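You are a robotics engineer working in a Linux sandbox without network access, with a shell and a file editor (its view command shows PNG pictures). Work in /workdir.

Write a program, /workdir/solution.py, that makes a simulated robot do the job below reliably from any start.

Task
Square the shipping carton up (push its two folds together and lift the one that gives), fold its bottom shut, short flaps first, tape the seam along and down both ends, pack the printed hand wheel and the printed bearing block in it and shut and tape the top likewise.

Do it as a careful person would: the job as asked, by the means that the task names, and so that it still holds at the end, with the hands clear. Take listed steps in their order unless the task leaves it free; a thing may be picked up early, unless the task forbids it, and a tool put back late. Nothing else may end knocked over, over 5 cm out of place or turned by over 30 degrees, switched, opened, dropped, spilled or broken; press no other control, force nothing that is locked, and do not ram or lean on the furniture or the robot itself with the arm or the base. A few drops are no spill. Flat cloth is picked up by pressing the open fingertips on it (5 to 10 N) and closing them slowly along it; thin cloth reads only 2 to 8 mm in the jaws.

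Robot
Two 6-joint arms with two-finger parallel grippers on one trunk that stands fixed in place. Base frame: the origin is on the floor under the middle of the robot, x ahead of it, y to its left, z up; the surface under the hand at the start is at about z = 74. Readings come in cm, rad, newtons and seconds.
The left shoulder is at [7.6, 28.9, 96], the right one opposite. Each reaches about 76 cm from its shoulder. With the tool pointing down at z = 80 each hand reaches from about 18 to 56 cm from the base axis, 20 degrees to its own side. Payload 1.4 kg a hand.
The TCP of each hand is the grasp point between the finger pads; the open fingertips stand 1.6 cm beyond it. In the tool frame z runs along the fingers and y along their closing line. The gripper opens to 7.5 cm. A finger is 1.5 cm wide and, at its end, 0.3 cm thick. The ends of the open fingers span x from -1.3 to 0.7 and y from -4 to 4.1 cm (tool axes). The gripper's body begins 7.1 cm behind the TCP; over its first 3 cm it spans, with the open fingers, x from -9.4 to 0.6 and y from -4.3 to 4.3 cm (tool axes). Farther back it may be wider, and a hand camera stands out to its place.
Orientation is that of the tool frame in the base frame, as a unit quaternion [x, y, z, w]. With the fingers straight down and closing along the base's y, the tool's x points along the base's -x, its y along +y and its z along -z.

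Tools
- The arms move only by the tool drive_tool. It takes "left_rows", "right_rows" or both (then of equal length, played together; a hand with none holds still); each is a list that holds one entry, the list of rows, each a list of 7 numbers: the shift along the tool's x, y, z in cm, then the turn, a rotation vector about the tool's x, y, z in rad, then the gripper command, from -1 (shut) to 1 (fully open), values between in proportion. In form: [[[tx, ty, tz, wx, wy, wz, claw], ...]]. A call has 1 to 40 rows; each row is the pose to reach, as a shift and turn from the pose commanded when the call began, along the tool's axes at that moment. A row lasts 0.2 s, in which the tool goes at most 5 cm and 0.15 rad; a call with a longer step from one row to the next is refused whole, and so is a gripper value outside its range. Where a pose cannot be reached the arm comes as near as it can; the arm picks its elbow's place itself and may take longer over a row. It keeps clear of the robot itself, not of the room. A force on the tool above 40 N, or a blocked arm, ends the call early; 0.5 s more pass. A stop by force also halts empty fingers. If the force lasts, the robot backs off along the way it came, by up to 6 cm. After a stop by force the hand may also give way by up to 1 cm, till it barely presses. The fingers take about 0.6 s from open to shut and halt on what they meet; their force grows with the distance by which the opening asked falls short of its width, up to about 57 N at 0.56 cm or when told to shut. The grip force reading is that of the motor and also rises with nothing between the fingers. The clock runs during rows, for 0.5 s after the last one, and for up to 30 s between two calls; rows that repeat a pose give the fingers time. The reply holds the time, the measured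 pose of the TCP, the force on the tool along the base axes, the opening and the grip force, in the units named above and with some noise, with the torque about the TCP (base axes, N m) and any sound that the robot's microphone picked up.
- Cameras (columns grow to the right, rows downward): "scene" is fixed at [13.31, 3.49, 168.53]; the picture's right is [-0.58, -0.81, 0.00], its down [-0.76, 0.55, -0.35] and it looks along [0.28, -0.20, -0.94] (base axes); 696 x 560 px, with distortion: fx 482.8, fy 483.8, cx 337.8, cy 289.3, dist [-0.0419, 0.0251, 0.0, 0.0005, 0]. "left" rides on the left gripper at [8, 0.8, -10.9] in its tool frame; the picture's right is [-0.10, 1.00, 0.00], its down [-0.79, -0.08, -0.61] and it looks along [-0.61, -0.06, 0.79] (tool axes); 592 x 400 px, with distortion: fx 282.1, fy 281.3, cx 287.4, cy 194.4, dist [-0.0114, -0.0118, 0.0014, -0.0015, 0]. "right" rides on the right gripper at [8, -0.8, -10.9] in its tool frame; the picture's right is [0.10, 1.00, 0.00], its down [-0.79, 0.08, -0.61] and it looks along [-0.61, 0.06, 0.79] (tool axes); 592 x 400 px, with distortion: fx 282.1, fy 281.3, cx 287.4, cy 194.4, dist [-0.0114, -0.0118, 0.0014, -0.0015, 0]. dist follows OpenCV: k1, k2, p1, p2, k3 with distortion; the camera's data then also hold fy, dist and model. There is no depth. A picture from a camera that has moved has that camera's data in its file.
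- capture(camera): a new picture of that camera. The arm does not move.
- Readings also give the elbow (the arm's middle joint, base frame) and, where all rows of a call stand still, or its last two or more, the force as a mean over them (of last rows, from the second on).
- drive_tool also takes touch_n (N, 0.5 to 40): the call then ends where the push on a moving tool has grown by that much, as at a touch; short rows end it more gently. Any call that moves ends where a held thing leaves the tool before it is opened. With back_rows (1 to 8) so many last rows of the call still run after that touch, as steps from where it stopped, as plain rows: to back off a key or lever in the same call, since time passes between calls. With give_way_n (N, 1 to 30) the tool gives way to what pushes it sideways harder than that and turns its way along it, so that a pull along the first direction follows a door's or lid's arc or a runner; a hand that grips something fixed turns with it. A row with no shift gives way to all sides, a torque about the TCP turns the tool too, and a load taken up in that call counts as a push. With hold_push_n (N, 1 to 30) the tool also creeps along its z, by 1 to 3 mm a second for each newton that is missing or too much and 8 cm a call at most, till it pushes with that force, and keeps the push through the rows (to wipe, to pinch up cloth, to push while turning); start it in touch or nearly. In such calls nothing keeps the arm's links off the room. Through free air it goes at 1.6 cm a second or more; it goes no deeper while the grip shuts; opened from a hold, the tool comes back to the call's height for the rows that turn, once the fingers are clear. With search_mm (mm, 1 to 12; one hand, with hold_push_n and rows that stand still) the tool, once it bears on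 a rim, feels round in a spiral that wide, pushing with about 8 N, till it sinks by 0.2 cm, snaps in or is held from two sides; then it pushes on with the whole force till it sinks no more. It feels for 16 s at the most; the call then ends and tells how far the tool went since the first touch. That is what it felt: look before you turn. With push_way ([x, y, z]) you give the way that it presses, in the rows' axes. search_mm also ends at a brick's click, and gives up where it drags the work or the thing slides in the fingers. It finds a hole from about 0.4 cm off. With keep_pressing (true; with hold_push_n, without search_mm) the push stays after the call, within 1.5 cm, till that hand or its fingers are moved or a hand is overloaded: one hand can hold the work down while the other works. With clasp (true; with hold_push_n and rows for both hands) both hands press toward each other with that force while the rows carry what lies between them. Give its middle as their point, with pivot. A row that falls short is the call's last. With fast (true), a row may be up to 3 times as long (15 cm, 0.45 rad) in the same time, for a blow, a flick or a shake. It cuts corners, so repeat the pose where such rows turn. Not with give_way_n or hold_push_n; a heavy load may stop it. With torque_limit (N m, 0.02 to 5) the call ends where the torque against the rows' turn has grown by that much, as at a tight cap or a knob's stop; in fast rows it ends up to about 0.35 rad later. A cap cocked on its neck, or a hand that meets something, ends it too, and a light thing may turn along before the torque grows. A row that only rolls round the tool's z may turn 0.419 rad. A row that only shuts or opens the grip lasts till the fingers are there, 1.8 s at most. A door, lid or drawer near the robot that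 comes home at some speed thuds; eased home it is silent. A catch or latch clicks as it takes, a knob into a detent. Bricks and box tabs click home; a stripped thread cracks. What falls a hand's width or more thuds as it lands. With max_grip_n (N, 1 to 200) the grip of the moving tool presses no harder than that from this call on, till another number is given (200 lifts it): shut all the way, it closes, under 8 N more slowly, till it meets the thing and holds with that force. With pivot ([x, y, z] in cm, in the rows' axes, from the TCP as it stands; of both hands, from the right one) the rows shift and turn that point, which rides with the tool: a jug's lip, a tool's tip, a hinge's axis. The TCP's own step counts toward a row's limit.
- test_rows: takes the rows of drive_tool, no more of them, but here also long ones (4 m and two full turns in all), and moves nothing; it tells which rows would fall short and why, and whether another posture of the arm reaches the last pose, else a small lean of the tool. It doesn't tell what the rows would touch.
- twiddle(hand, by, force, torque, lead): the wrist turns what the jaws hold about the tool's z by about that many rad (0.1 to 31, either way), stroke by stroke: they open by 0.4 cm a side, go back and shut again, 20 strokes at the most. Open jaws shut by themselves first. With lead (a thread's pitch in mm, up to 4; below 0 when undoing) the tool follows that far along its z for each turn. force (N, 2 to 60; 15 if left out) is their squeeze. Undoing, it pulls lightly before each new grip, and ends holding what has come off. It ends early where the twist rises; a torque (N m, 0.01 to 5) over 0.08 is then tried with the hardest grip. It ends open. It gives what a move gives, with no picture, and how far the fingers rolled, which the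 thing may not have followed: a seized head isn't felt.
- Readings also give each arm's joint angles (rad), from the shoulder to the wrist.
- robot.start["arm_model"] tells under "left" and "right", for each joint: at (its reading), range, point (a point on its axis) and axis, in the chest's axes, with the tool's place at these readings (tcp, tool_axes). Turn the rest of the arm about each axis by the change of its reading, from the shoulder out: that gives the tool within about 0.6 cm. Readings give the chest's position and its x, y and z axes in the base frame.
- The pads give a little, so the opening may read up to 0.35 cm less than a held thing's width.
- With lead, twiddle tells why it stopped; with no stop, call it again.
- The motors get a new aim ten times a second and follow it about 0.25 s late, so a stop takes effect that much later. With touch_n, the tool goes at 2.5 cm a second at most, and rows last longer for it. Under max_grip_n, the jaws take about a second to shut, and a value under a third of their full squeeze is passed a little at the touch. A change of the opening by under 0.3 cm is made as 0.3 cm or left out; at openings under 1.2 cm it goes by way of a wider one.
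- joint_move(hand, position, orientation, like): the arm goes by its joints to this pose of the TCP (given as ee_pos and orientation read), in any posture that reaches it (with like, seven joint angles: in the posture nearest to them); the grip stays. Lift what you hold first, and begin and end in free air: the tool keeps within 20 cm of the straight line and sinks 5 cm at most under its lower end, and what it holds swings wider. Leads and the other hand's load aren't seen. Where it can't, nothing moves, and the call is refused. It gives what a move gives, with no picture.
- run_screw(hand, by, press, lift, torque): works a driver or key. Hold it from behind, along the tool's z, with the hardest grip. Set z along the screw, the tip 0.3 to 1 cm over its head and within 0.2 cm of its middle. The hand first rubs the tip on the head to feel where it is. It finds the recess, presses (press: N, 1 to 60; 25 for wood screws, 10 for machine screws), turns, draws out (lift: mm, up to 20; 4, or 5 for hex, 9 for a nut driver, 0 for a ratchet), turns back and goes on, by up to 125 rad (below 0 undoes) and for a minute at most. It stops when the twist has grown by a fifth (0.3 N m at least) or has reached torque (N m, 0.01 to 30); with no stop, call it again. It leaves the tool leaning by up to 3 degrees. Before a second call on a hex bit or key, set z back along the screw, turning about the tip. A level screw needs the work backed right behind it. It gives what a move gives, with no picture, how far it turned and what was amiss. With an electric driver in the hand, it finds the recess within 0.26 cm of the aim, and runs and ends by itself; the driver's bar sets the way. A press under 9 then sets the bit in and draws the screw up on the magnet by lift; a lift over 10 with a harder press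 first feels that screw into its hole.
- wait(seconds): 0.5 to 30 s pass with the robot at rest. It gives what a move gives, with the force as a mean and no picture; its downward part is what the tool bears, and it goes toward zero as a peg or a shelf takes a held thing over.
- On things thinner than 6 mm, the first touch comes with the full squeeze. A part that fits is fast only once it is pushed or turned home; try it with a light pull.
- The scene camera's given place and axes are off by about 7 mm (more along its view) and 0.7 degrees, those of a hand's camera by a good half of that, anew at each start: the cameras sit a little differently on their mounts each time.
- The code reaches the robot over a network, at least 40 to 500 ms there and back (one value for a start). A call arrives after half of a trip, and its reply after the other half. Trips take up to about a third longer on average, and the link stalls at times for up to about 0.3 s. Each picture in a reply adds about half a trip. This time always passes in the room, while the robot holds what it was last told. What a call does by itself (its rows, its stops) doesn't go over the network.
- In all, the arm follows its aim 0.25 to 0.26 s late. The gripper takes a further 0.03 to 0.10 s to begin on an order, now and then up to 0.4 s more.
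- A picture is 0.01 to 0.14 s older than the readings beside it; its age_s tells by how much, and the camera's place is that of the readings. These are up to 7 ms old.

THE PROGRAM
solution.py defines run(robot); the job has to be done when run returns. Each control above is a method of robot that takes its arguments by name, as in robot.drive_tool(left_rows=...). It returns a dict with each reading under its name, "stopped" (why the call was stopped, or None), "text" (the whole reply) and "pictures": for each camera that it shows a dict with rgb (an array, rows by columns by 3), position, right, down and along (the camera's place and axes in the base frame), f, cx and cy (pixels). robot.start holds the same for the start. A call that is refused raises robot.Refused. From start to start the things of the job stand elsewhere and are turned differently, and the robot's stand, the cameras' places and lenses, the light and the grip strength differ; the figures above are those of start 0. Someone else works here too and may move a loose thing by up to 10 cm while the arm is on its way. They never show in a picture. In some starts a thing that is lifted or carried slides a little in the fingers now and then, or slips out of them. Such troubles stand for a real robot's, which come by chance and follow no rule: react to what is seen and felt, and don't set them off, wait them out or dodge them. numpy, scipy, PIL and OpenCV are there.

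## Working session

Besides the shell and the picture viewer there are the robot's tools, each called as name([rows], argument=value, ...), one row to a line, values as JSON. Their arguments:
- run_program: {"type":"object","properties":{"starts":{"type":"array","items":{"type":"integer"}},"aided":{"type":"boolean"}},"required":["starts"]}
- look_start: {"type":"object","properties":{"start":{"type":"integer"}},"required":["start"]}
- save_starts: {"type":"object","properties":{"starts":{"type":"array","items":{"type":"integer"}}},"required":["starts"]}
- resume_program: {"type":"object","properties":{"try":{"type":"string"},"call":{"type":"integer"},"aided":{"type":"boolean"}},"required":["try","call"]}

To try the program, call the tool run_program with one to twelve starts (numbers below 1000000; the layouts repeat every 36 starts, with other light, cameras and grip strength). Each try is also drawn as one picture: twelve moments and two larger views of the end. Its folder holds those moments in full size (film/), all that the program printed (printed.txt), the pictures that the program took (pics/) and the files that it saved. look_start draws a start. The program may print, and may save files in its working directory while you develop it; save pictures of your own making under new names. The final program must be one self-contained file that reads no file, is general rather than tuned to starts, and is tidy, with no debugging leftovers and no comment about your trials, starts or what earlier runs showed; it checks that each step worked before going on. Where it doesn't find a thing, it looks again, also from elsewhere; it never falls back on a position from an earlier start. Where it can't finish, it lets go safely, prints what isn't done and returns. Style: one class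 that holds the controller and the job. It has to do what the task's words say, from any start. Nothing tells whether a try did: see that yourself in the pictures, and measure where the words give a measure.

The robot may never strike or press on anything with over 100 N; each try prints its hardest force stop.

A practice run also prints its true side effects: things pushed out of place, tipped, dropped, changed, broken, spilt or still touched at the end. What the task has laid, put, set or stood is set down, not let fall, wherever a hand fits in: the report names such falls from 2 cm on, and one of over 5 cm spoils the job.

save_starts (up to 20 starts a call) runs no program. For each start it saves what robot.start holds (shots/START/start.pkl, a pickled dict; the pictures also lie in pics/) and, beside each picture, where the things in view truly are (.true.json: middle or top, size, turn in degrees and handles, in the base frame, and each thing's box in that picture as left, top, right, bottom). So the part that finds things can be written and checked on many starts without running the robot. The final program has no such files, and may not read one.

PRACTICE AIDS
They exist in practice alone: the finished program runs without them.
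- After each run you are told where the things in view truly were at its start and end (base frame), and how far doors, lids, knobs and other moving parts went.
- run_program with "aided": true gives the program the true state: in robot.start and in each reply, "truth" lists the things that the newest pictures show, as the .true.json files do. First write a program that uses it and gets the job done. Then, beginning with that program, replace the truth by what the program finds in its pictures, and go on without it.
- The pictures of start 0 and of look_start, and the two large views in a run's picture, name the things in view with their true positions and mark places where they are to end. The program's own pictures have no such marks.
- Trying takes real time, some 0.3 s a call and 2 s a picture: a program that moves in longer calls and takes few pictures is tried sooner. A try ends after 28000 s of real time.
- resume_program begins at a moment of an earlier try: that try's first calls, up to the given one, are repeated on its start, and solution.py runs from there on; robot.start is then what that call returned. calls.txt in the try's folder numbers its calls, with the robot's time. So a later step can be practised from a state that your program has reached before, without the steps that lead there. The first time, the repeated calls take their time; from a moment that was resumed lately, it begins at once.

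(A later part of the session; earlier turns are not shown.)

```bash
            cut_short = self.now["stopped"] or "out of reach" in self.now["text"] and "a pose was out of reach"
            for hand in batch:
                self.aim[hand] = self.reading(hand) if cut_short else batch[hand][-1][0]
                self.width[hand] = batch[hand][-1][1]
            if cut_short:
                raise Trouble(cut_short)

    def follow(self, ways, speed=2.0, turn=0.11, hold=1, **options):
        """Moves the hands in step along straight lines. A way is a list of poses, each with an opening or without."""
        last = {hand: (*self.aim[hand], self.width[hand]) for hand in ways}
        rows = {hand: [] for hand in ways}
        for stops in zip(*ways.values()):
            goal = {hand: (*stop, last[hand][2])[:3] for hand, stop in zip(ways, stops)}
            count = max(1, *[int(np.ceil(max(apart(last[hand], goal[hand]) / V(speed, turn)))) for hand in ways])
            for hand, share in product(ways, np.arange(1, count + 1) / count):
                width = last[hand][2] + share * (goal[hand][2] - last[hand][2])
                rows[hand].append((between(last[hand], goal[hand], share), width))
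            last = goal
        self.play({hand: row + row[-1:] * hold for hand, row in rows.items()}, **options)

    def shifted(self, hand, shift):
        return self.aim[hand][0] + shift, self.aim[hand][1]

    def grip(self, hand, width, force=200):
        self.play({hand: [(self.aim[hand], width)] * 5}, max_grip_n=force)
        return self.now[hand + "_width"]

    def wait(self, seconds):
        self.now = self.robot.wait(seconds=seconds)

    # ---------------------------------------------------------------- free moves

    def clearance(self, hand, q, width=None, without=(), other=None):
        """Room between an arm at these joint angles and everything else; other is the other arm's joint angles."""
        middles, radii = arm_balls(hand, q, self.width[hand] if width is None else width, self.load[hand])
        slope = unit(V(1, 0, -0.5))
        room = [np.where(middles[..., 0] > self.edge - radii, middles[..., 2] - TABLE, 99),
                np.maximum((V(self.foot, 0, TABLE) - middles) @ slope, middles[..., 2] - 101),
                np.where(np.arange(len(radii)) < 4, 99, box_distance(middles, TRUNK))]
        if self.carton and "carton" not in without:
            room.append(box_distance(middles, carton_box(self.carton)))
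        balls = [thing_balls(name, thing) for name, thing in self.things.items() if name not in without]
        for ball in balls:
            room.append((np.linalg.norm(middles[..., None, :] - ball[:, :3], axis=-1) - ball[:, 3]).min(-1))
        if "arm" not in without:
            second = OTHER[hand]
            there, sizes = arm_balls(second, self.joints(second) if other is None else other, self.width[second],
                                     self.load[second])
            room.append((np.linalg.norm(middles[..., None, :] - there[..., None, :, :], axis=-1) - sizes).min(-1) - 1)
        body = np.linalg.norm(middles[..., None, 12:, :] - middles[..., :6, None, :], axis=-1) - radii[:6, None]
        return np.minimum((np.min(room, 0) - radii).min(-1), (body - radii[12:]).min((-1, -2)) + 1.5)

    def route(self, hand, start, goal, other):
        """Joint angles from start to goal, closely spaced, that keep clear of everything."""
        def line(a, b):
            return np.linspace(a, b, int(np.abs(b - a).max() / 0.04) + 2)

        def free(a, b):
            q = line(a, b)
            need = np.min([room + growth * np.abs(q - end).max(-1) for room, end in zip(ends, (start, goal))], 0)
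            return (self.clearance(hand, q, other=other) >= np.minimum(need, margin)).all()

        ends = self.clearance(hand, np.array([start, goal]), other=other) - 0.3
        for margin, growth in ((3.0, 10), (1.5, 4), (0.3, 0)):
            trees = [[(start, None)], [(goal, None)]]
            for attempt in range(250):
                near = (start, goal, (start + goal) / 2)[attempt // 2 % 3]
                via = near + self.random.normal(0, 1, 6) * self.random.uniform(0.1, 0.8)
                via = np.clip(via, LOW + 0.05, HIGH - 0.05) if attempt else start
                nodes = [min(tree, key=lambda node: np.abs(node[0] - via).sum()) for tree in trees]
                joined = [free(node[0], via) for node in nodes]
                if all(joined):
                    corners = [via]
                    for node in nodes:
                        corners.reverse()
                        while node:
                            corners.insert(0, node[0])
                            node = node[1]
                    corners.reverse()
                    for _ in range(0 if attempt == 0 else 12):
                        dense = np.vstack([line(a, b) for a, b in zip(corners, corners[1:])])
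                        owner = np.concatenate([[k] * len(line(*corners[k:k + 2])) for k in range(len(corners) - 1)])
                        i, j = sorted(self.random.integers(len(dense), size=2))
                        if owner[i] < owner[j] and free(dense[i], dense[j]):
                            corners = corners[:owner[i] + 1] + [dense[i], dense[j]] + corners[owner[j] + 1:]
                    return np.vstack([line(a, b) for a, b in zip(corners, corners[1:])])
                for tree, node, fits in zip(trees, nodes, joined):
                    if fits:
                        tree.append((via, node))
        raise Trouble("there is no free way for the " + hand + " arm")

    def travel(self, goals, speed=4.0):
        """Takes the hands through free air to their goals: poses, each with an opening or without."""
        if any(inverse(hand, goal)[1] < 0 for hand, goal in goals.items()):
            raise Trouble("a pose is out of reach")
        at = {hand: np.clip(inverse(hand, self.aim[hand])[0], LOW + 0.01, HIGH - 0.01) for hand in HANDS}
        ends = {hand: inverse(hand, goal)[0] for hand, goal in goals.items()}
        order = sorted(goals, key=lambda hand: -min(3, self.clearance(hand, ends[hand], other=at[OTHER[hand]])))
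        rows, steps = {}, {}
        for hand in order:
            q = self.route(hand, at[hand], ends[hand], at[OTHER[hand]])
            at[hand] = ends[hand]
            poses = list(zip(*forward(hand, q)))
            effort = np.cumsum([0] + [max(apart(a, b) / V(speed, speed / 32)) + 1e-9 for a, b in zip(poses, poses[1:])])
            marks = np.linspace(0, effort[-1], int(effort[-1]) + 2)[1:]
            steps[hand] = np.column_stack([np.interp(marks, effort, joint) for joint in q.T])
        count = max(map(len, steps.values()))
        padded = {hand: np.vstack([q] + [q[-1:]] * (count - len(q))) for hand, q in steps.items()}
        together = len(goals) == 2 and self.clearance("left", padded["left"], other=padded["right"]).min() >= min(
            2, self.clearance("left", padded["left"][[0, -1]], other=padded["right"][[0, -1]]).min() - 0.3)
        for hand in order:
            rows[hand] = [(pose, self.width[hand]) for pose in zip(*forward(hand, (padded if together else steps)[hand]))]
            rows[hand] += [(rows[hand][-1][0], (*goals[hand], self.width[hand])[2])]
        for group in [order] if together else [[hand] for hand in order]:
            self.play({hand: rows[hand] for hand in group})

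    def ease(self, hand, poses, width=None, without=("carton", "arm")):
        """How well an arm gets to these poses: at 1 it has room to spare, under 0 it can't."""
        solved = [inverse(hand, pose) for pose in poses]
        reach = min(room for _, room in solved) / 0.15
        if reach < 0:
            return reach - 1
        return min(reach, (self.clearance(hand, np.array([q for q, _ in solved]), width, without).min() + 0.8) / 0.8, 1)

E
cat > 4_steps.py <<'E'
    # ---------------------------------------------------------------- the wheel and the block

    def grasps(self, name, thing, most_tilt=50):
        """Poses from which to take a part, the most upright first, each with its tilt."""
        found = []
        yaws = [(thing.yaw + flip + skew, abs(skew)) for flip in (0, 180) for skew in (0, -20, 20)]
        for (yaw, skew), pitch, roll, along in product(
                yaws if name == "block" else [(yaw, 0) for yaw in range(-150, 151, 15)],
                (0, 15, -15, 30, -30, 40, 48), (0, 12, -12), (0, -2.2) if name == "block" else (0,)):
            tilt = np.hypot(pitch, roll)
            if tilt <= most_tilt:
                place = thing.centre * V(1, 1, 0) + (TABLE + 0.9 + abs(roll) / 20) * Z
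                place = place + along * heading(thing.yaw) * np.sign(cos(yaw - thing.yaw))
                R = Rz(yaw) @ Ry(-pitch) @ Rx(roll) @ DOWN
                place = place + (R[:, 2] * V(1, 1, 0)) * 0.8
                cost = abs(pitch) + 2 * abs(roll) + skew - 8 * along + (name == "wheel") * abs(yaw) / 30
                found.append((cost, (place - R @ TIP, R), tilt))
        return [(pose, tilt) for _, pose, tilt in sorted(found, key=lambda grasp: grasp[0])]

    def best_grasp(self, name, thing, hands=HANDS, most_tilt=50):
        """The hand, the pose and its tilt for taking a part, or None."""
        fallback = (0, None)
        for (pose, tilt), hand in product(self.grasps(name, thing, most_tilt), hands):
            if inverse(hand, pose)[1] > 0.02:
                ease = self.ease(hand, [pose, self.above(pose)], 7.5, (name, "arm"))
                if ease >= 0.8:
                    return hand, pose, tilt
                fallback = max(fallback, (ease, (hand, pose, tilt)), key=lambda option: option[0])
        return fallback[1]

    @staticmethod
    def above(pose, height=6):
        return pose[0] + height * unit(Z - pose[1][:, 2]), pose[1]

    def pick(self, name):
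        """Takes a part. Gives the hand and the part's pose in the tool's axes."""
        for _ in range(4):
            grasp = self.best_grasp(name, self.things[name])
            if grasp is None:
                raise Trouble("the " + name + " is out of reach")
            hand, pose, _ = grasp
            self.give_room(hand)
            self.travel({hand: (*self.above(pose), 7.5)})
            planned = self.things[name]
            thing = self.things[name] = self.see_close(hand, name)
            turned = wrap(thing.yaw - planned.yaw, 180) if name == "block" else 0
            pose = (thing.centre + Rz(turned) @ (pose[0] - planned.centre), Rz(turned) @ pose[1])
            if np.linalg.norm(thing.centre - planned.centre) > 2.5 or abs(turned) > 20 or inverse(hand, pose)[1] < 0:
                continue
            self.follow({hand: [self.above(pose, 4), pose]}, speed=1.5)
            held = self.grip(hand, 0, 25) > 0.6
            if held:
                del self.things[name]
                middle = pose[1].T @ (thing.centre - pose[0])
                self.load[hand] = np.array([[*middle, SIZE[name][0] / 2]])
                self.follow({hand: [self.above(pose)]})
                return hand, (middle, pose[1].T @ Rz(thing.yaw))
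            self.follow({hand: [(*pose, 7.5), self.above(pose)]})
        raise Trouble("the " + name + " could not be gripped")

    def give_room(self, hand):
        """Takes the other arm out of this one's way."""
        other = OTHER[hand]
        if SIDE[other] * self.aim[other][0][1] < 35:
            self.travel({other: (V(30, 48 * SIDE[other], 97), Rz(35 * SIDE[other]) @ DOWN)})

    def store(self, name, keep_out):
        """Moves a part to a free place outside these boxes, where the left hand can take it upright."""
        hand, (middle, axes) = self.pick(name)
        held = self.aim[hand]
        start = Thing(held[0] + held[1] @ middle, azimuth(held[1] @ axes[:, 0]))
        spots = np.array([(x, y, TABLE + SIZE[name][2] / 2) for x in np.arange(self.edge + 4, self.foot - 3, 1.5)
                          for y in np.arange(self.side - 4, -35, -1.5)])
        room = np.min([box_distance(spots * V(1, 1, 0) + box[0] * Z, box) - SIZE[name][0] / 2
                       for box in keep_out + [carton_box(self.carton)]], 0)
        for other, thing in self.things.items():
            for ball in thing_balls(other, thing):
                room = np.minimum(room, np.linalg.norm(spots - ball[:3], axis=1) - ball[3] - 4.5)
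        far = np.maximum(np.hypot(spots[:, 0] - 6, spots[:, 1] - 30) - 48, 0)
        merit = np.minimum(room, 2) - 0.15 * far - 0.01 * np.linalg.norm(spots - start.centre, axis=1)
        for spot in spots[np.argsort(-merit)][:150]:
            radial = azimuth(spot - SHOULDER * V(1, -SIDE[hand], 1)) - azimuth(held[1][:, 1]) + 90
            for turn in sorted(wrap(radial + V(0, -25, 25, -50, 50)), key=lambda angle: abs(wrap(angle - radial))):
                pose = (spot + 0.2 * Z - Rz(turn) @ held[1] @ middle, Rz(turn) @ held[1])
                load, self.load[hand] = self.load[hand], None
                ease = self.ease(hand, [pose, self.above(pose)], 7.0, ("arm",))
                self.load[hand] = load
                if ease > 0.4:
                    self.travel({hand: self.above(pose)}, speed=3)
                    self.follow({hand: [pose]}, speed=1.2)
                    self.let_go(hand, name)
                    self.things[name] = Thing(spot, start.yaw + turn)
                    self.follow({hand: [self.above(pose)]})
                    return
        raise Trouble("there is no place for the " + name)

    def let_go(self, hand, name):
        if self.now[hand + "_width"] < 0.6:
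            raise Trouble("the " + name + " slipped out")
        self.grip(hand, min(self.now[hand + "_width"] + 1.6, 7.5))
        self.load[hand] = None

    def clear_away(self, keep_out):
        """Moves the parts that lie in these boxes."""
        for name in sorted(set(PARTS) & set(self.things), key=lambda part: -self.things[part].centre[1]):
            balls = thing_balls(name, self.things[name])
            if min((box_distance(balls[:, :3] * V(1, 1, 0) + box[0] * Z, box) - balls[:, 3]).min() for box in keep_out) < 0:
                self.store(name, keep_out)

    def pack(self, name):
        if not self.best_grasp(name, self.things[name], most_tilt=33):
            self.store(name, self.work_room())
        hand, (middle, axes) = self.pick(name)
        centre, along = self.carton.centre * V(1, 1, 0), heading(self.long_axis())
        options = []
        for way, side in product((1, -1), (1, -1)):
            side = self.packed_side = -getattr(self, "first_side", -side)
            aside = side * np.cross(Z, along)
            R = Rot.from_rotvec(along * side * np.radians(11)).as_matrix() @ leaning(way * along, 0)
            low = np.abs((R @ axes)[2]) @ SIZE[name] / 2
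            part = centre + aside * (3.4 if name == "block" else 2.2) + (TABLE + 2 * BOARD + 0.4 + low) * Z
            down = (part - R @ middle * V(0, 0, 1) - 0.4 * way * along, R)
            top = (centre - 0.4 * way * along + (TABLE + 22.5) * Z, leaning(way * along, 0))
            poses = [top, (top[0] - 8 * Z, top[1]), down]
            options.append((self.ease(hand, poses, 3.0), side, poses))
        _, side, poses = max(options, key=lambda option: option[0])
        self.travel({hand: poses[0]}, speed=3)
        self.follow({hand: poses[1:]}, speed=1.2)
        self.let_go(hand, name)
        self.first_side = side
        self.follow({hand: poses[1::-1]})

    # ---------------------------------------------------------------- the flat carton

    def work_place(self, top):
        """Where the carton stands to be folded and taped."""
        gun = self.things["gun"].centre[1] if "gun" in self.things else -99
        return V(np.clip(self.edge + 13, 38, 46), min(max(-6 if top else -12, gun + 29), self.side - 12), 0)

    def work_room(self):
        return [(self.work_place(False) + TABLE * Z, Rz(yaw), V(12, 10.5, 9)) for yaw in (0, 45, 90, 135)]

    def flat_way(self):
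        """Places and yaws through which the flat carton slides to where it can be squared."""
        gun = thing_balls("gun", self.things["gun"])
        start, yaw = self.carton.centre, azimuth(self.carton.axes[:, 2])
        x = min(max(42, self.edge + 13), self.foot - 14)
        y = min(max((gun[:, 1] + gun[:, 3]).max() + 25.5, -20), self.side - 21)
        if abs(yaw) < 7 and -2 < start[0] - x < 5 and -1 < start[1] - y < 6:
            return [(start, yaw)]
        end, best = V(x, y, start[2]), (-99, None)
        for bulge in product((0, -3, -6, -9), (0, 3, 6)):
            way = [(start + f * (end - start) + sin(180 * f) * V(*bulge, 0), (1 - f) * yaw) for f in np.linspace(0, 1, 9)]
            room = 2.0
            for place, turn in way[1:-1]:
                box = (place + 2.5 * Z, Rz(turn), V(12.4, 18.3, 3))
                room = min(room, (box_distance(gun[:, :3], box) - gun[:, 3]).min(), place[0] - self.edge - 9,
                           self.foot - place[0] - np.abs(box[1][0]) @ box[2])
            best = max(best, (room - 0.1 * np.linalg.norm(bulge), way), key=lambda option: option[0])
        return best[1]

    def make_room(self):
        way = self.flat_way()
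        boxes = [(place, Rz(yaw), V(13.4, 19.3, 3)) for place, yaw in way[1:]]
        fold = (way[-1][0] + Rz(way[-1][1]) @ V(0, 21.5, 0), Rz(way[-1][1]), V(4, 4, 3))
        self.clear_away(boxes + [fold] + self.work_room())

    def slide(self):
        """Presses on the flat carton with both hands and slides it into place."""
        way = self.flat_way()
        if len(way) == 1:
            return
        yaw = way[0][1]
        spot = heading(90 - np.clip(yaw / 2, -45, 45)) * (12 if abs(yaw) > 45 else 14)

        def press(hand, place, turn, height, force):
            tip = (place + SIDE[hand] * Rz(turn) @ spot) * V(1, 1, 0) + (TABLE + 0.9 + height) * Z
            toward = unit(tip * V(1, 1, 0) - V(6, 30 * SIDE[hand], 0))
            return (*touching(hand, tip, leaning(toward, 22), -force * Z), 0)
        self.travel({hand: press(hand, *way[0], 4, 0) for hand in HANDS})
        if self.moved():
            return self.slide()
        self.follow({hand: [press(hand, *way[0], 0.5, 0)] + [press(hand, *stop, -0.4, 4) for stop in way[:1] + way]
                     + [press(hand, *way[-1], 4, 0)] for hand in HANDS}, speed=1.2)
        self.carton = resting(way[-1][0], LYING, self.carton.shear, self.carton.flaps)
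        self.see_carton()

    def fold_grip(self, hand, tilt=35):
        """The tool's axes for pushing on a fold of the lying carton."""
        return Rz(azimuth(self.carton.axes[:, 2])) @ Rx(-SIDE[hand] * tilt) @ Ry(-15) @ DOWN

    def set_on_table(self, places):
        """Sets the shut fingertips on the table at these places. Gives the height at which each feels it."""
        def at(hand, height, force=0):
            return (*touching(hand, places[hand] * V(1, 1, 0) + (TABLE + height) * Z, self.fold_grip(hand), -force * Z), 0)
        self.follow({hand: [at(hand, 1), at(hand, -0.7, 2)] for hand in places}, speed=0.8)
        return {hand: self.tip(hand)[2] for hand in places}

    def square(self):
        """Pushes the two folds together, lifts the right one and carries it over the top until the creases keep square."""
        left = self.carton.axes[:, 0]
        places = {hand: self.carton.centre + SIDE[hand] * (LONG + SHORT + 2) * left for hand in HANDS}
        self.travel({hand: (*touching(hand, places[hand] + 4 * Z, self.fold_grip(hand)), 0) for hand in HANDS})
        if self.moved():
            raise Trouble("the carton was moved")
        level = self.set_on_table(places)
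        folds = {hand: (places[hand] - SIDE[hand] * 1.7 * left) * V(1, 1, 0) + (level[hand] + 0.25) * Z for hand in HANDS}

        def squeeze(force, lift):
            push = force * (left - Z * lift / 36)
            return {"left": [touching("left", folds["left"], self.fold_grip("left"), -push)],
                    "right": [touching("right", folds["right"] + lift * Z, self.fold_grip("right"), push)]}
        self.follow(squeeze(0, 0), speed=1, hold=0)
        self.follow(squeeze(5, 0), speed=0.5)
        for hand in HANDS:
            folds[hand] += left * ((self.tip(hand) - folds[hand]) @ left)
        self.follow(squeeze(6.5, 2.5), speed=0.5)
        for force in (10, 12, 14):
            self.follow(squeeze(force, 3), speed=0.5, hold=2)
            if (self.tip("left") - self.tip("right")) @ left < (folds["left"] - folds["right"]) @ left - 0.35:
                break
        else:
            self.follow(squeeze(0, 0), speed=0.5)
            raise Trouble("neither fold gives")
        self.lean_over("right", folds["left"], 15, 130, force)

    def lean_over(self, hand, corner, start, end, force=2):
        """One hand stays at a lower corner of the lying carton; this one pushes the opposite wall over toward it."""
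        other = OTHER[hand]
        toward = SIDE[other] * self.carton.axes[:, 0]
        hinge = corner - toward * (2 * LONG - 0.1) + Z * 0.2
        R = self.fold_grip(hand)

        def stop(angle, push, out=0):
            radius = np.interp(angle, (70, 100), (15.3, 14)) + out
            place = hinge + (1.3 * Z - 0.9 * toward) + radius * (Z * sin(angle) - toward * cos(angle))
            push = push * unit(corner - place)
            return {hand: touching(hand, place, R, push, 0 * TIP),
                    other: touching(other, corner, self.fold_grip(other, np.interp(angle, (50, 80), (35, 57))),
                                    -toward * (push @ toward))}
        angles = [*np.arange(start, end, 10), end]
        stops = [stop(angle, np.interp(angle, (25, 45, 65), (force, 0.55 * force, 1.8))) for angle in angles]
        self.follow({h: [s[h] for s in stops] for h in HANDS}, speed=1)
        self.wait(20)
        stops = [stop(angle, 0) for angle in np.arange(end, 85, -10)] + [stop(80, 0, 1.5), stop(68, 0, 5)]
        self.follow({h: [s[h] for s in stops] for h in HANDS}, speed=1, hold=0)
        self.follow({other: [self.shifted(other, 3 * toward + 4 * Z)], hand: [self.shifted(hand, -2 * toward)]}, hold=0)
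        self.carton = resting(corner - toward * LONG, self.carton.axes, 90, self.carton.flaps)
        self.see_carton()

    def stand_up(self):
        """Takes the lying carton by its uppermost bottom flap and stands it on its top flaps."""
        carton, options = self.carton, []
        yaw, end = azimuth(carton.axes[:, 2]), self.work_place(False)
        for hand, aside in product(HANDS[::-1], (4, 1)):
            def hold(hinge, pitch, turn, width=0.0, back=0):
                R = Rz(turn) @ Ry(pitch) @ frame(X, SIDE[hand] * Y)
                return hinge - (5.1 + back) * R[:, 2], R, width
            first = carton.centre + carton.axes @ V(SIDE[hand] * aside - SHORT * cos(carton.shear), SHORT, -WALL)
            last = end + V(SHORT, SIDE[hand] * aside, TABLE + FLAP + 2 * WALL)
            way = [hold(first - 6 * carton.axes[:, 2] + Z * 0.5, 15, yaw, 5.6), hold(first, 12, yaw, 5.6)]
            for share, height, pitch in ((0.1, 93.6, 22), (0.35, 96.3, 36), (0.55, 96.8, 50), (0.75, 95.2, 72), (0.87, 93.2, 76),
                                         (1, 91.2, 78), (1, 91.1, 80)):
                way.append(hold((first + share * (last - first)) * V(1, 1, 0) + height * Z, pitch, yaw * (1 - share)))
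            way += [hold(last, 76, 0, 4.5, 3), hold(last, 66, 0, 4.5, 5.5)]
            options.append((self.ease(hand, way, 4.5), hand, way))
        _, hand, way = max(options, key=lambda option: option[0])
        self.give_room(hand)
        self.travel({hand: way[0]})
        if self.moved():
            return self.stand_up()
        self.follow({hand: way[1:2]})
        self.pinch(hand)
        self.follow({hand: way[2:-2]}, speed=1.2, turn=0.08)
        self.grip(hand, 4.5)
        self.follow({hand: way[-2:]}, speed=1.5, hold=0)
        self.carton = resting(end, Rz(90) @ BOTTOM_UP, 90, carton.flaps)
        self.see_carton()

    def pinch(self, hand):
        if self.grip(hand, 0, 30) < 0.12:
            self.grip(hand, 5)
            raise Trouble("the fingers missed the flap")

    # ---------------------------------------------------------------- the standing carton

    def long_axis(self, near=0):
        return near + wrap(azimuth(self.carton.axes[:, 0]) - near, 180)

    def rim(self):
        """The middle of the carton's upper end, level with the hinges of the long flaps."""
        return self.carton.centre + WALL * Z

    def top_is_up(self):
        return self.carton.axes[2, 2] > 0.5

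    def set_flaps(self, long, angle):
        flaps = self.carton.flaps.copy()
        flaps[2 * self.top_is_up() + long] = angle
        self.carton = self.carton._replace(flaps=flaps)

    def turn(self, place, yaw):
        """Takes the standing carton by a long flap and sets it at this place, with its long axis along this yaw."""
        start, options = self.rim(), []
        shift = (place - start) * V(1, 1, 0)
        least = wrap(yaw - self.long_axis(), 180)
        if abs(least) < 6 and np.linalg.norm(shift) < 2:
            return
        for twist, hand, wall, lean, tilt in product([least] + [least - np.sign(least) * 180] * (abs(least) > 50),
                                                     HANDS[::-1], (1, -1), (1, -1), (25, 12, 38)):
            along = heading(self.long_axis())
            R = leaning(lean * along, tilt)
            spot = wall * SHORT * np.cross(Z, along) - 2 * lean * along + 6.2 * Z
            way = [(start + spot + 4.5 * Z - 2 * lean * along, R, 4.9), (start + spot, R, 4.9)]
            way += [(start + f * shift + Rz(f * twist) @ spot + min(1, 8 * f, 8 - 8 * f) * Z, Rz(f * twist) @ R, 0)
                    for f in np.linspace(0.1, 1, 10)]
            way.append((way[-1][0] + 4.2 * Z - Rz(twist) @ along * 2 * lean, way[-1][1], 4.9))
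            options.append((self.ease(hand, way, 4.9) - abs(twist) / 1000 - abs(tilt - 25) / 200, hand, way, twist))
        _, hand, way, twist = max(options, key=lambda option: option[0])
        self.give_room(hand)
        self.travel({hand: way[0]})
        if self.moved():
            return self.turn(place, yaw)
        self.follow({hand: way[1:2]}, speed=1.5)
        self.pinch(hand)
        self.follow({hand: way[2:-1]}, speed=1.5, turn=0.1, hold=2)
        self.grip(hand, 4.9)
        self.follow({hand: way[-1:]}, speed=1.5, hold=0)
        self.carton = self.carton._replace(centre=self.carton.centre + shift, axes=Rz(twist) @ self.carton.axes)
        self.see_carton()

    def fold(self, long):
        """Both hands fold a pair of flaps in from the sides, so that the pushes cancel."""
        outward = heading(self.long_axis(0) + 90 if long else self.long_axis(90))
        rim = self.rim() - (0 if long else 0.4) * Z

        def stop(hand, angle, radius, tilt, moment, gap=0.6):
            inward = -SIDE[hand] * outward
            normal = inward * cos(angle) - Z * sin(angle)
            place = rim - inward * (SHORT if long else LONG) + radius * (inward * sin(angle) + Z * cos(angle)) - gap * normal
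            return (*touching(hand, place, leaning(inward, tilt), normal * moment / radius), 5.6 if long else 5.2)
        if long:
            stops = [(0, 5.8, 52, 0, 4), (0, 5.8, 52, 0, 1), (10, 5.8, 52, 8), (25, 5.6, 52, 16), (45, 5.2, 52, 24),
                     (60, 5, 52, 26), (75, 4.8, 52, 27), (90, 4.6, 52, 29)]
            back = [(75, 4.8, 52, 16), (60, 5, 52, 8), (40, 5.3, 52, 0), (20, 5.5, 52, 0, 3)]
        else:
            stops = [(0, 5.8, 50, 0, 4), (0, 5.8, 50, 0, 1), (10, 5.8, 50, 6), (25, 5.8, 50, 12), (45, 5.6, 45, 18),
                     (60, 5.3, 40, 19), (75, 5, 35, 20), (90, 4.5, 32, 21), (105, 4.2, 30, 22), (120, 4, 27, 22),
                     (135, 4, 25, 24), (145, 4, 23, 24)]
            back = [(135, 4, 25, 8), (110, 4.3, 28, 4), (90, 4.5, 32, 0), (60, 5, 40, 0), (30, 5.5, 45, 0, 3)]
        self.travel({hand: stop(hand, *stops[0]) for hand in HANDS})
        if self.moved():
            return self.fold(long)
        self.follow({hand: [stop(hand, *s) for s in stops[1:]] for hand in HANDS}, speed=1)
        self.wait(25 if long else 4)
        self.follow({hand: [stop(hand, *s) for s in back] for hand in HANDS}, speed=1.2, hold=0)
        self.set_flaps(long, 53 if long else 90)
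        self.see_carton()

    def tumble(self):
        """Clasps the long walls and tips the carton a quarter turn away from the robot."""
        carton = self.carton
        yaw = wrap(azimuth(carton.axes[:, 1]) - 90, 180)
        end = resting(self.work_place(False), Ry(90) @ Rz(-yaw) @ carton.axes, 90, carton.flaps)

        def stop(hand, share, gap, force, lift=0):
            turned = carton._replace(axes=Rz(yaw * (1 - share)) @ Ry(90 * share) @ Rz(-yaw) @ carton.axes)
            centre = resting(carton.centre + share * (end.centre - carton.centre), *turned[1:]).centre + lift * Z
            outward = SIDE[hand] * heading(90 + yaw * (1 - share))
            R = frame(V(cos(52), -SIDE[hand] * sin(52), 0), V(-sin(52), -SIDE[hand] * cos(52), 0))
            R = Rz(yaw * (1 - share)) @ Ry(25 + 90 * share) @ R
            push = -force * outward + 0.5 * Z * (lift > 0)
            return (*touching(hand, centre + outward * (SHORT + BOARD / 2 + gap), R, push, V(0.6, 0, 1.6)), 5.2)
        self.travel({hand: stop(hand, 0, 4, 0) for hand in HANDS})
        if self.moved():
            return self.tumble()
        self.follow({hand: [stop(hand, 0, 1, 0), stop(hand, 0, 0, 5)] for hand in HANDS}, speed=0.8)
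        self.follow({hand: [stop(hand, share, 0, 5, 2) for share in np.linspace(0, 1, 10)] + [stop(hand, 1, 0, 5, -0.1)]
                     for hand in HANDS}, speed=1, turn=0.08)
        self.follow({hand: [stop(hand, 1, 1, 0), stop(hand, 1, 4, 0)] for hand in HANDS}, speed=0.8, hold=0)
        self.carton = end
        self.see_carton()

E
cat > 5_tape.py <<'E'
    # ---------------------------------------------------------------- the tape gun

    def gun_pose(self, gun, hold, grip=GUN_GRIP):
        return gun.centre + Rz(gun.yaw) @ grip, Rz(gun.yaw) @ hold

    def taping_ease(self, gun):
        """How well the right hand can take the gun for taping as it lies."""
        pose = self.gun_pose(gun, GUN_HOLD)
        return self.ease("right", [pose, self.above(pose, 8)], 5.2, ("gun", "arm"))

    def take_gun(self, hold, grip=GUN_GRIP):
        for _ in range(4):
            planned = self.things["gun"]
            self.travel({"right": (*self.above(self.gun_pose(planned, hold, grip), 8), 6.5)})
            gun = self.things["gun"] = self.see_close("right", "gun")
            if np.linalg.norm(gun.centre - planned.centre) > 2.5:
                raise Trouble("the gun was moved")
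            pose = self.gun_pose(gun, hold, grip)
            self.follow({"right": [self.above(pose, 5), pose]}, speed=1.5)
            if 1.5 < self.grip("right", 0) < 3.2:
                del self.things["gun"]
                self.load["right"] = np.column_stack([(GUN_BALLS[:, :3] - grip) @ hold, GUN_BALLS[:, 3]])
                return gun
            self.follow({"right": [(*pose, 6.5), self.above(pose, 8)]})
        raise Trouble("the gun could not be gripped")

    def carrying(self, pose, hold, grip, share=1.0):
        return pushing("right", pose, ((GUN_MIDDLE - grip) @ hold, share * GUN_WEIGHT * Z))

    def set_gun_down(self, gun, hold, grip=GUN_GRIP):
        pose = self.gun_pose(gun, hold, grip)
        self.follow({"right": [self.carrying((pose[0] + 0.6 * Z, pose[1]), hold, grip), pose]}, speed=1)
        self.let_go("right", "gun")
        self.things["gun"] = gun
        self.follow({"right": [self.above(pose, 8)]}, hold=0)

    def swivel_gun(self, goal):
        """Takes the gun from its handle's end and lays it at the goal."""
        gun, options = self.things["gun"], []
        for pitch, back in product((0, 12, 24, 36), (0, 2.5)):
            hold, grip = Ry(-pitch) @ DOWN, GUN_GRIP - back * X
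            poses = [self.gun_pose(place, hold, grip) for place in (gun, goal)]
            ease = self.ease("right", poses + [self.above(pose, 8) for pose in poses], 5.2, ("gun", "arm"))
            options.append((ease - pitch / 200 - back / 10, hold, grip))
        _, hold, grip = max(options, key=lambda option: option[0])
        gun = self.take_gun(hold, grip)
        first, last = (self.gun_pose(place, hold, grip) for place in (gun, goal))
        self.follow({"right": [self.carrying((p + 2 * Z, R), hold, grip) for p, R in
                               (first, between(first, last, 0.5), last)]}, speed=1.2, turn=0.09, hold=0)
        self.set_gun_down(goal, hold, grip)

    def ready_gun(self):
        """Lays the gun so that the hand gets the grip that taping needs."""
        gun = self.things["gun"]
        if self.taping_ease(gun) > 0.5:
            return
        handle, options = gun.centre + Rz(gun.yaw) @ GUN_GRIP, []
        handle[0] = min(handle[0], self.edge + 13)
        for yaw in range(20, 85, 5):
            goal = Thing(handle - Rz(yaw) @ GUN_GRIP, yaw)
            options.append((self.taping_ease(goal) - yaw / 1000, goal))
        self.swivel_gun(max(options, key=lambda option: option[0])[1])

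    def put_gun_back(self):
        self.swivel_gun(self.gun_home)

    # ---------------------------------------------------------------- taping

    def seam_axes(self):
        """Axes along the seam away from the robot, to its left and up."""
        return Rz(self.long_axis())

    def roller_command(self, place, pitch, force=(0, 0, 0)):
        """The command that puts the gun's roller at a place; place and force are in the seam's axes."""
        seam = self.seam_axes()
        gun = seam @ Ry(pitch) @ Rx(90)
        pose = (self.rim() + BOARD / 2 * Z + seam @ place + gun @ (GUN_GRIP - ROLLER), gun @ GUN_HOLD)
        return pushing("right", pose, ((GUN_MIDDLE - GUN_GRIP) @ GUN_HOLD, GUN_WEIGHT * Z),
                       ((ROLLER - GUN_GRIP) @ GUN_HOLD, seam @ force))

    def roller(self):
        """Where the readings put the roller, in the seam's axes."""
        p, R = self.pose("right")
        return (p + R @ GUN_HOLD.T @ (ROLLER - GUN_GRIP) - self.rim() - BOARD / 2 * Z) @ self.seam_axes()

    def roll(self, place, pitch, force=(0, 0, 0), steer=(1, 1, 1), tries=1, speed=0.8):
        """Moves the roller and corrects its place along the axes that are steered. Tells whether tape was drawn."""
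        drawn = False
        for _ in range(tries):
            self.follow({"right": [self.roller_command(place + self.trim, pitch, force)]}, speed=speed)
            drawn |= "rip" in self.heard
            error = (place - self.roller()) * steer
            self.trim = np.clip(self.trim + 0.7 * error, -3, 3)
            if np.abs(error).max() < 0.3:
                break
        return drawn

    def feel(self, place, pitch, toward, force):
        """Pushes the gun on a face of the carton that it should meet at this place. Gives how much farther it is."""
        steer = 1 - np.abs(toward)
        for depth in (0, 1.5, 3):
            self.roll(place + depth * toward, pitch, force * toward, steer)
            if (self.roller() - place) @ toward < depth + 0.6:
                return (self.roller() - place) @ toward
        raise Trouble("the gun does not meet the carton")

    def press_seam(self, along, height, force, width, skew=-30, tilt=42):
        """The left hand's command for bearing on the flaps on both sides of the seam."""
        place = self.rim() + self.seam_axes() @ V(along, 0, BOARD / 2 + height)
        R = leaning(heading(self.long_axis() + skew), tilt)
        return (*touching("left", place, R, -force * Z, V(0.6, 0, 1.6)), width)

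    def tape(self):
        """Holds the long flaps down and rolls tape up the far wall, along the seam and down the near wall."""
        self.give_room("right")
        rest = self.take_gun(GUN_HOLD)
        self.follow({"right": [self.carrying((self.aim["right"][0] + 7 * Z, self.aim["right"][1]), GUN_HOLD, GUN_GRIP)]},
                    speed=1.2, hold=0)
        self.travel({"left": self.press_seam(-3, 7, 0, 7.5)})
        if self.moved():
            self.travel({"left": self.press_seam(-3, 7, 0, 7.5)})
        self.follow({"left": [self.press_seam(-3, *stop) for stop in ((4, 0, 7.5), (2, 6, 7), (0, 12, 5))]}, speed=1)
        if self.tip("left")[2] > self.rim()[2] + 2.2:
            raise Trouble("the long flaps don't lie flat")
        self.set_flaps(1, 90)

        self.trim, beside, end = np.zeros(3), -(SHORT + BOARD / 2 + 2.9), LONG + BOARD / 2 + ROLLER_RADIUS
        sides = []
        for along, pitch in ((-7.5, 45), (7.5, 86)):
            clear = V(along, beside - 3, -3)
            self.travel({"right": self.roller_command(clear, pitch)}, speed=2.5)
            sides.append(self.feel(V(along, beside, -3), pitch, Y, 2.5))
            self.roll(clear, pitch, steer=(1, 0, 1))

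        def seam(along, height):
            return V(along, (sides[0] + sides[1]) / 2 + (sides[1] - sides[0]) * np.clip(along, -11, 11) / 15, height)
        self.follow({"right": [self.roller_command(V(end + 2.5, beside - 2, -4) + self.trim, 88)]}, hold=0)
        self.roll(seam(end + 2.2, -5.5), 88, tries=2, speed=1.5)
        far = end + self.feel(seam(end, -5.5), 88, -X, 2.5) * -1
        for height in (-5.5, -3.8, -2.1, -0.6):
            self.roll(seam(far, height), 88, V(-4.5, 0, 0), (0, 1, 1))
        self.roll(seam(far + 0.6, -0.4), 88, steer=(0, 1, 0))
        self.roll(seam(far + 0.3, 2.8), 86, tries=2)
        self.roll(seam(far - 2.2, 2.6), 84, tries=2)
        top = ROLLER_RADIUS - self.feel(seam(far - 2.2, ROLLER_RADIUS), 84, -Z, 4)
        for along in np.arange(far - 2.2, far - 2 * end + 2.4, -1.8):
            pitch = np.interp(along, (-9.5, -7, -2, 3, 9), (42, 50, 65, 78, 83))
            if -0.5 < along <= 1.3 + 1e-6 + 1.8 and self.aim["left"][0][2] < self.rim()[2] + 4 and along < 3.1:
                self.follow({"left": [self.press_seam(-3, 3, 0, 5), self.press_seam(-3, 7, 0, 5)]}, speed=1.5, hold=0)
                self.travel({"left": self.shifted("left", self.seam_axes() @ V(-2, 20, 2))})
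            if along < -8.2 and self.aim["left"][0][2] > self.rim()[2] + 4:
                self.travel({"left": self.press_seam(6, 5, 0, 1.5, -60, 45)})
                self.follow({"left": [self.press_seam(6, 0.3, 0, 1.5, -60, 45), self.press_seam(6, 0, 10, 1.5, -60, 45)]}, speed=1)
            self.roll(seam(along, top), pitch, V(-1, 0, -7), (1, 1, 0))
            top = self.roller()[2]
        near = far - 2 * end
        self.roll(seam(near + 2.3, top), 40, V(-1, 0, -5.5), (1, 1, 0), tries=2)
        self.roll(seam(near + 1.5, top), 38, V(-1, 0, -3), (1, 1, 0), tries=2)
        self.roll(seam(near + 0.5, top + 0.5), 36, V(-1, 0, 0), (1, 1, 0), tries=2)
        self.roll(seam(near - 1.8, top), 35, V(-1, 0, 0), tries=2)
        self.roll(seam(near - 1.8, top - 2.6), 35, V(0, 0, -1), tries=3)
        near += self.feel(seam(near, top - 2.6), 35, X, 2.5)
        for depth in (2.6, 4.2, 5.8, 7.2):
            self.roll(seam(near, top - depth), 35, V(4, 0, -1.5), (0, 1, 1))
        self.roll(seam(near - 2.5, top - 7), 50, steer=(0, 0, 0))
        self.follow({"right": [self.roller_command(seam(near - 3, 8), 60)]}, speed=1.5)
        self.follow({"left": [self.press_seam(6, 5, 0, 1.5, -60, 45)]}, hold=0)
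        self.give_room("right")
        pose = self.gun_pose(rest, GUN_HOLD)
        self.travel({"right": self.carrying((pose[0] + 7 * Z, pose[1]), GUN_HOLD, GUN_GRIP)}, speed=2.5)
        self.set_gun_down(rest, GUN_HOLD)
        self.see_carton()

    # ---------------------------------------------------------------- the job

    def steps(self):
        def shut(top):
            return [("turn", lambda: self.turn(self.work_place(top), 90)), ("fold short", lambda: self.fold(0)),
                    ("turn back", lambda: self.turn(self.work_place(top), -15)), ("fold long", lambda: self.fold(1)),
                    ("ready gun", self.ready_gun), ("tape", self.tape)]
        return [("survey", self.survey), ("make room", self.make_room), ("slide", self.slide), ("square", self.square),
                ("stand up", self.stand_up), *shut(False), ("tumble", self.tumble), ("tumble", self.tumble),
                ("pack block", lambda: self.pack("block")), ("pack wheel", lambda: self.pack("wheel")),
                *shut(True), ("put gun back", self.put_gun_back), ("clear", self.look)]

E
cat > 3_see.py <<'E'
    # ---------------------------------------------------------------- seeing

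    def sight(self, hand, q, targets):
        """Room between an arm and the scene camera's lines of sight to the targets."""
        middles, radii = arm_balls(hand, q, self.width[hand], self.load[hand])
        eye = V(*self.robot.start["pictures"]["scene"]["position"]) if self.eye is None else self.eye
        rays = (targets - eye) / np.linalg.norm(targets - eye, axis=1)[:, None]
        offset = middles - eye
        off_line = np.sqrt(np.maximum((offset ** 2).sum(-1)[..., None] - np.maximum(offset @ rays.T, 0) ** 2, 0))
        return (off_line.min(-1) - radii).min(-1)

    def look(self, targets=None):
        """Takes the arms out of the view of the targets and gives the scene camera's picture."""
        if targets is None:
            targets = panels(self.carton).reshape(-1, 3)
        goals = {}
        for hand in HANDS:
            now = self.joints(hand)
            if self.sight(hand, now, targets) > 1.5:
                continue
            poses = [(V(6, 30 * SIDE[hand], height) + reach * heading(SIDE[hand] * swing),
                      Rz(SIDE[hand] * swing) @ leaning(X, tilt))
                     for swing, reach, height, tilt in product(range(-15, 106, 15), (24, 32, 42), (86, 98), (0, 30))]
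            poses = [pose for pose in poses if inverse(hand, pose)[1] > 0.1]
            q = np.array([inverse(hand, pose)[0] for pose in poses])
            merit = (np.minimum(self.sight(hand, q, targets), 4) + 10 * np.minimum(self.clearance(hand, q, without=("arm",)) - 4, 0)
                     - np.abs(q - now).max(1) - 0.3 * np.abs(q - now).sum(1))
            goals[hand] = poses[np.argmax(merit)]
        if goals:
            self.travel(goals)
        return self.capture("scene")

    def capture(self, camera):
        self.now = {**self.now, **self.robot.capture(camera=camera)}
        return self.now["pictures"][camera]

E
cat > ../dev/devx.py <<'E'
import pickle, base64, time, traceback
from scipy.optimize import least_squares
np.set_printoptions(precision=1, suppress=True, linewidth=200)
NAMES={"block":"printed bearing block","wheel":"printed hand wheel","gun":"red tape gun"}
class Spy:
    def __init__(s,robot,job): s.r=robot; s.start=robot.start; s.Refused=robot.Refused; s.n=CFG.get("call",0); s.job=job
    def __getattr__(s,k):
        f=getattr(s.r,k)
        def g(**a):
            r=f(**a); s.n+=1; s.job.spy(k,a,r); return r
        return g
def things_of(r):
    t=r.get("truth"); t=t["things"] if isinstance(t,dict) else t
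    return {x["name"]:x for x in t or []}
def true_carton(T,guess):
    obs=[]
    for k,w in enumerate(("front","left","back","right")):
        n="shipping carton"+("" if w=="front" else f" {w} wall")
        if n in T: obs.append((k,0,V(*T[n]["centre"])))
        for e,end in ((-1,"bottom"),(1,"top")):
            n=f"shipping carton {w} {end} flap"
            if n in T: obs.append((k,e,V(*T[n]["pivot"])))
    if len(obs)<3: return None
    ang={w:T.get(f"shipping carton {w} wall",{}).get("now") for w in ("left","right","back")}
    sh=[a if w!="back" else 180-a for w,a in ang.items() if a is not None]
    def res(x,R0):
        R=Rot.from_rotvec(x[3:6]).as_matrix()@R0; d=V(-cos(x[6]),sin(x[6]),0)
        W=[-SHORT*d,LONG*X,SHORT*d,-LONG*X]
        return np.r_[np.concatenate([x[:3]+R@(W[k]+e*(4.8-.4*(k%2))*Z)-p for k,e,p in obs]),[(x[6]-s)*.3 for s in sh]]
    m=np.mean([o[2] for o in obs],0)
    fits=[(least_squares(res,np.r_[m,0,0,0,sh[0] if sh else 90],args=(R0,)),R0) for R0 in ([guess.axes,guess.axes@Rz(180)] if guess else [LYING,Rz(90)@LYING,Rz(-90)@LYING])]
    f,R0=min(fits,key=lambda f:f[0].cost); x=f.x
    fl=np.array([[T.get(f"shipping carton {w} {end} flap",{}).get("now",np.nan) for w in ("left","front","right","back")] for end in ("bottom","top")])
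    return Carton(x[:3],Rot.from_rotvec(x[3:6]).as_matrix()@R0,x[6],fl)
def show(c):
    k=np.argmax(abs(c.axes[2])); tilt=np.degrees(np.arccos(min(1,abs(c.axes[2,k]))))
    return f"c={c.centre} up={'+-'[int(c.axes[2,k]<0)]}{'abt'[k]} yaw={azimuth(c.axes[:,2 if k<2 else 0]):.0f} tilt={tilt:.0f} sh={c.shear:.0f} fl="+"|".join(" ".join("-" if np.isnan(v) else f"{v:.0f}" for v in r) for r in np.reshape(c.flaps,(2,-1)))
class Dev(Job):
    def __init__(s,robot):
        s.T={}; s.tag=""; s.k=0; s.eye=None
        super().__init__(Spy(robot,s)); s.T=things_of(robot.start)
        if CFG.get("state"): s.__dict__.update(pickle.loads(base64.b64decode(CFG["state"])))
        else: s.eye=V(*robot.start["pictures"]["scene"]["position"]); s.T0=s.T
    def spy(s,k,a,r):
        if "truth" in r: s.T=things_of(r)
        line=f"[{s.robot.n}] {k[:5]} t={r['time_s']}"
        if k=="drive_tool":
            for h in HANDS:
                if h+"_rows" in a: line+=f" {h[0]}{len(a[h+'_rows'][0])} {V(*r[h+'_ee_pos'])} F{V(*r[h+'_wrist_force'])} w{r[h+'_width']}"
        line+=" "+" ".join(l for l in r["text"].split("\n") if "heard" in l)+(" STOP "+r["stopped"][:120] if r["stopped"] else "")
        c=true_carton(s.T,s.carton) if s.carton else None
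        if c: line+="\n        "+show(c)
        open("log.txt","a").write(line+"\n")
        if r["stopped"]: print(line)
    def note(s,*a):
        open("log.txt","a").write("  # "+" ".join(map(str,a))+"\n")
    def capture(s,camera):
        p=super().capture(camera)
        if p is not None: pickle.dump(dict(pic=p,truth=s.T,tag=s.tag,k=s.k,q={h:s.joints(h) for h in HANDS},width={h:s.now[h+"_width"] for h in HANDS},load=s.load,carton=s.carton and tuple(s.carton),things={n:tuple(t) for n,t in s.things.items()}),open(f"cap{s.robot.n:03d}_{camera}.pkl","wb"))
        return p
    def true_thing(s,name):
        t=s.T.get(NAMES[name]); return t and Thing(V(*t["centre"]),t["yaw"])
    def roll(s,place,pitch,force=(0,0,0),*a,**k):
        d=super().roll(place,pitch,force,*a,**k); g=s.T.get(NAMES["gun"]); c=true_carton(s.T,s.carton); x=""
        if g and c:
            G=s.pose("right")[1]@GUN_HOLD.T; az=s.long_axis()+wrap(azimuth(c.axes[:,0])-s.long_axis(),180)
            x=(V(*g["centre"])+G@ROLLER-c.centre-4.98*Z)@Rz(az)
        s.note("ROLL",place,round(pitch),V(*force),"read",s.roller(),"true~",x,"trim",s.trim,"RIP" if d else "","SNAP" if "snap" in s.heard else "")
        return d
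    def feel(s,*a):
        r=super().feel(*a); s.note("FEEL",round(r,2)); return r
    def main(s):
        steps=s.steps(); t0=time.time()
        for s.k in range(CFG.get("first",0),min(len(steps),CFG.get("last",99)+1)):
            s.tag=steps[s.k][0]
            pickle.dump((s.robot.n,{k:(tuple(v) if k=="carton" and v else {n:tuple(t) for n,t in v.items()} if k=="things" else tuple(v) if k=="gun_home" else v) for k,v in s.__dict__.items() if k not in ("robot","now","T")}),open(f"state{s.k:02d}.pkl","wb"))
            s.note("STEP",s.k,s.tag)
            try: steps[s.k][1]()
            except Exception as e:
                tb=traceback.extract_tb(e.__traceback__)
                print(f"FAIL {s.k} {s.tag} call {s.robot.n}: {e!r} @"," > ".join(f"{t.name}:{t.lineno}" for t in tb[1:]))
                if not isinstance(e,Trouble): print(tb[-1].line)
                s.capture("scene"); return False
        print("DONE",s.k,"calls",s.robot.n,"t",s.now["time_s"],"real",round(time.time()-t0)); return True
class Aided(Dev):
    def adopt(s):
        c=true_carton(s.T,s.carton)
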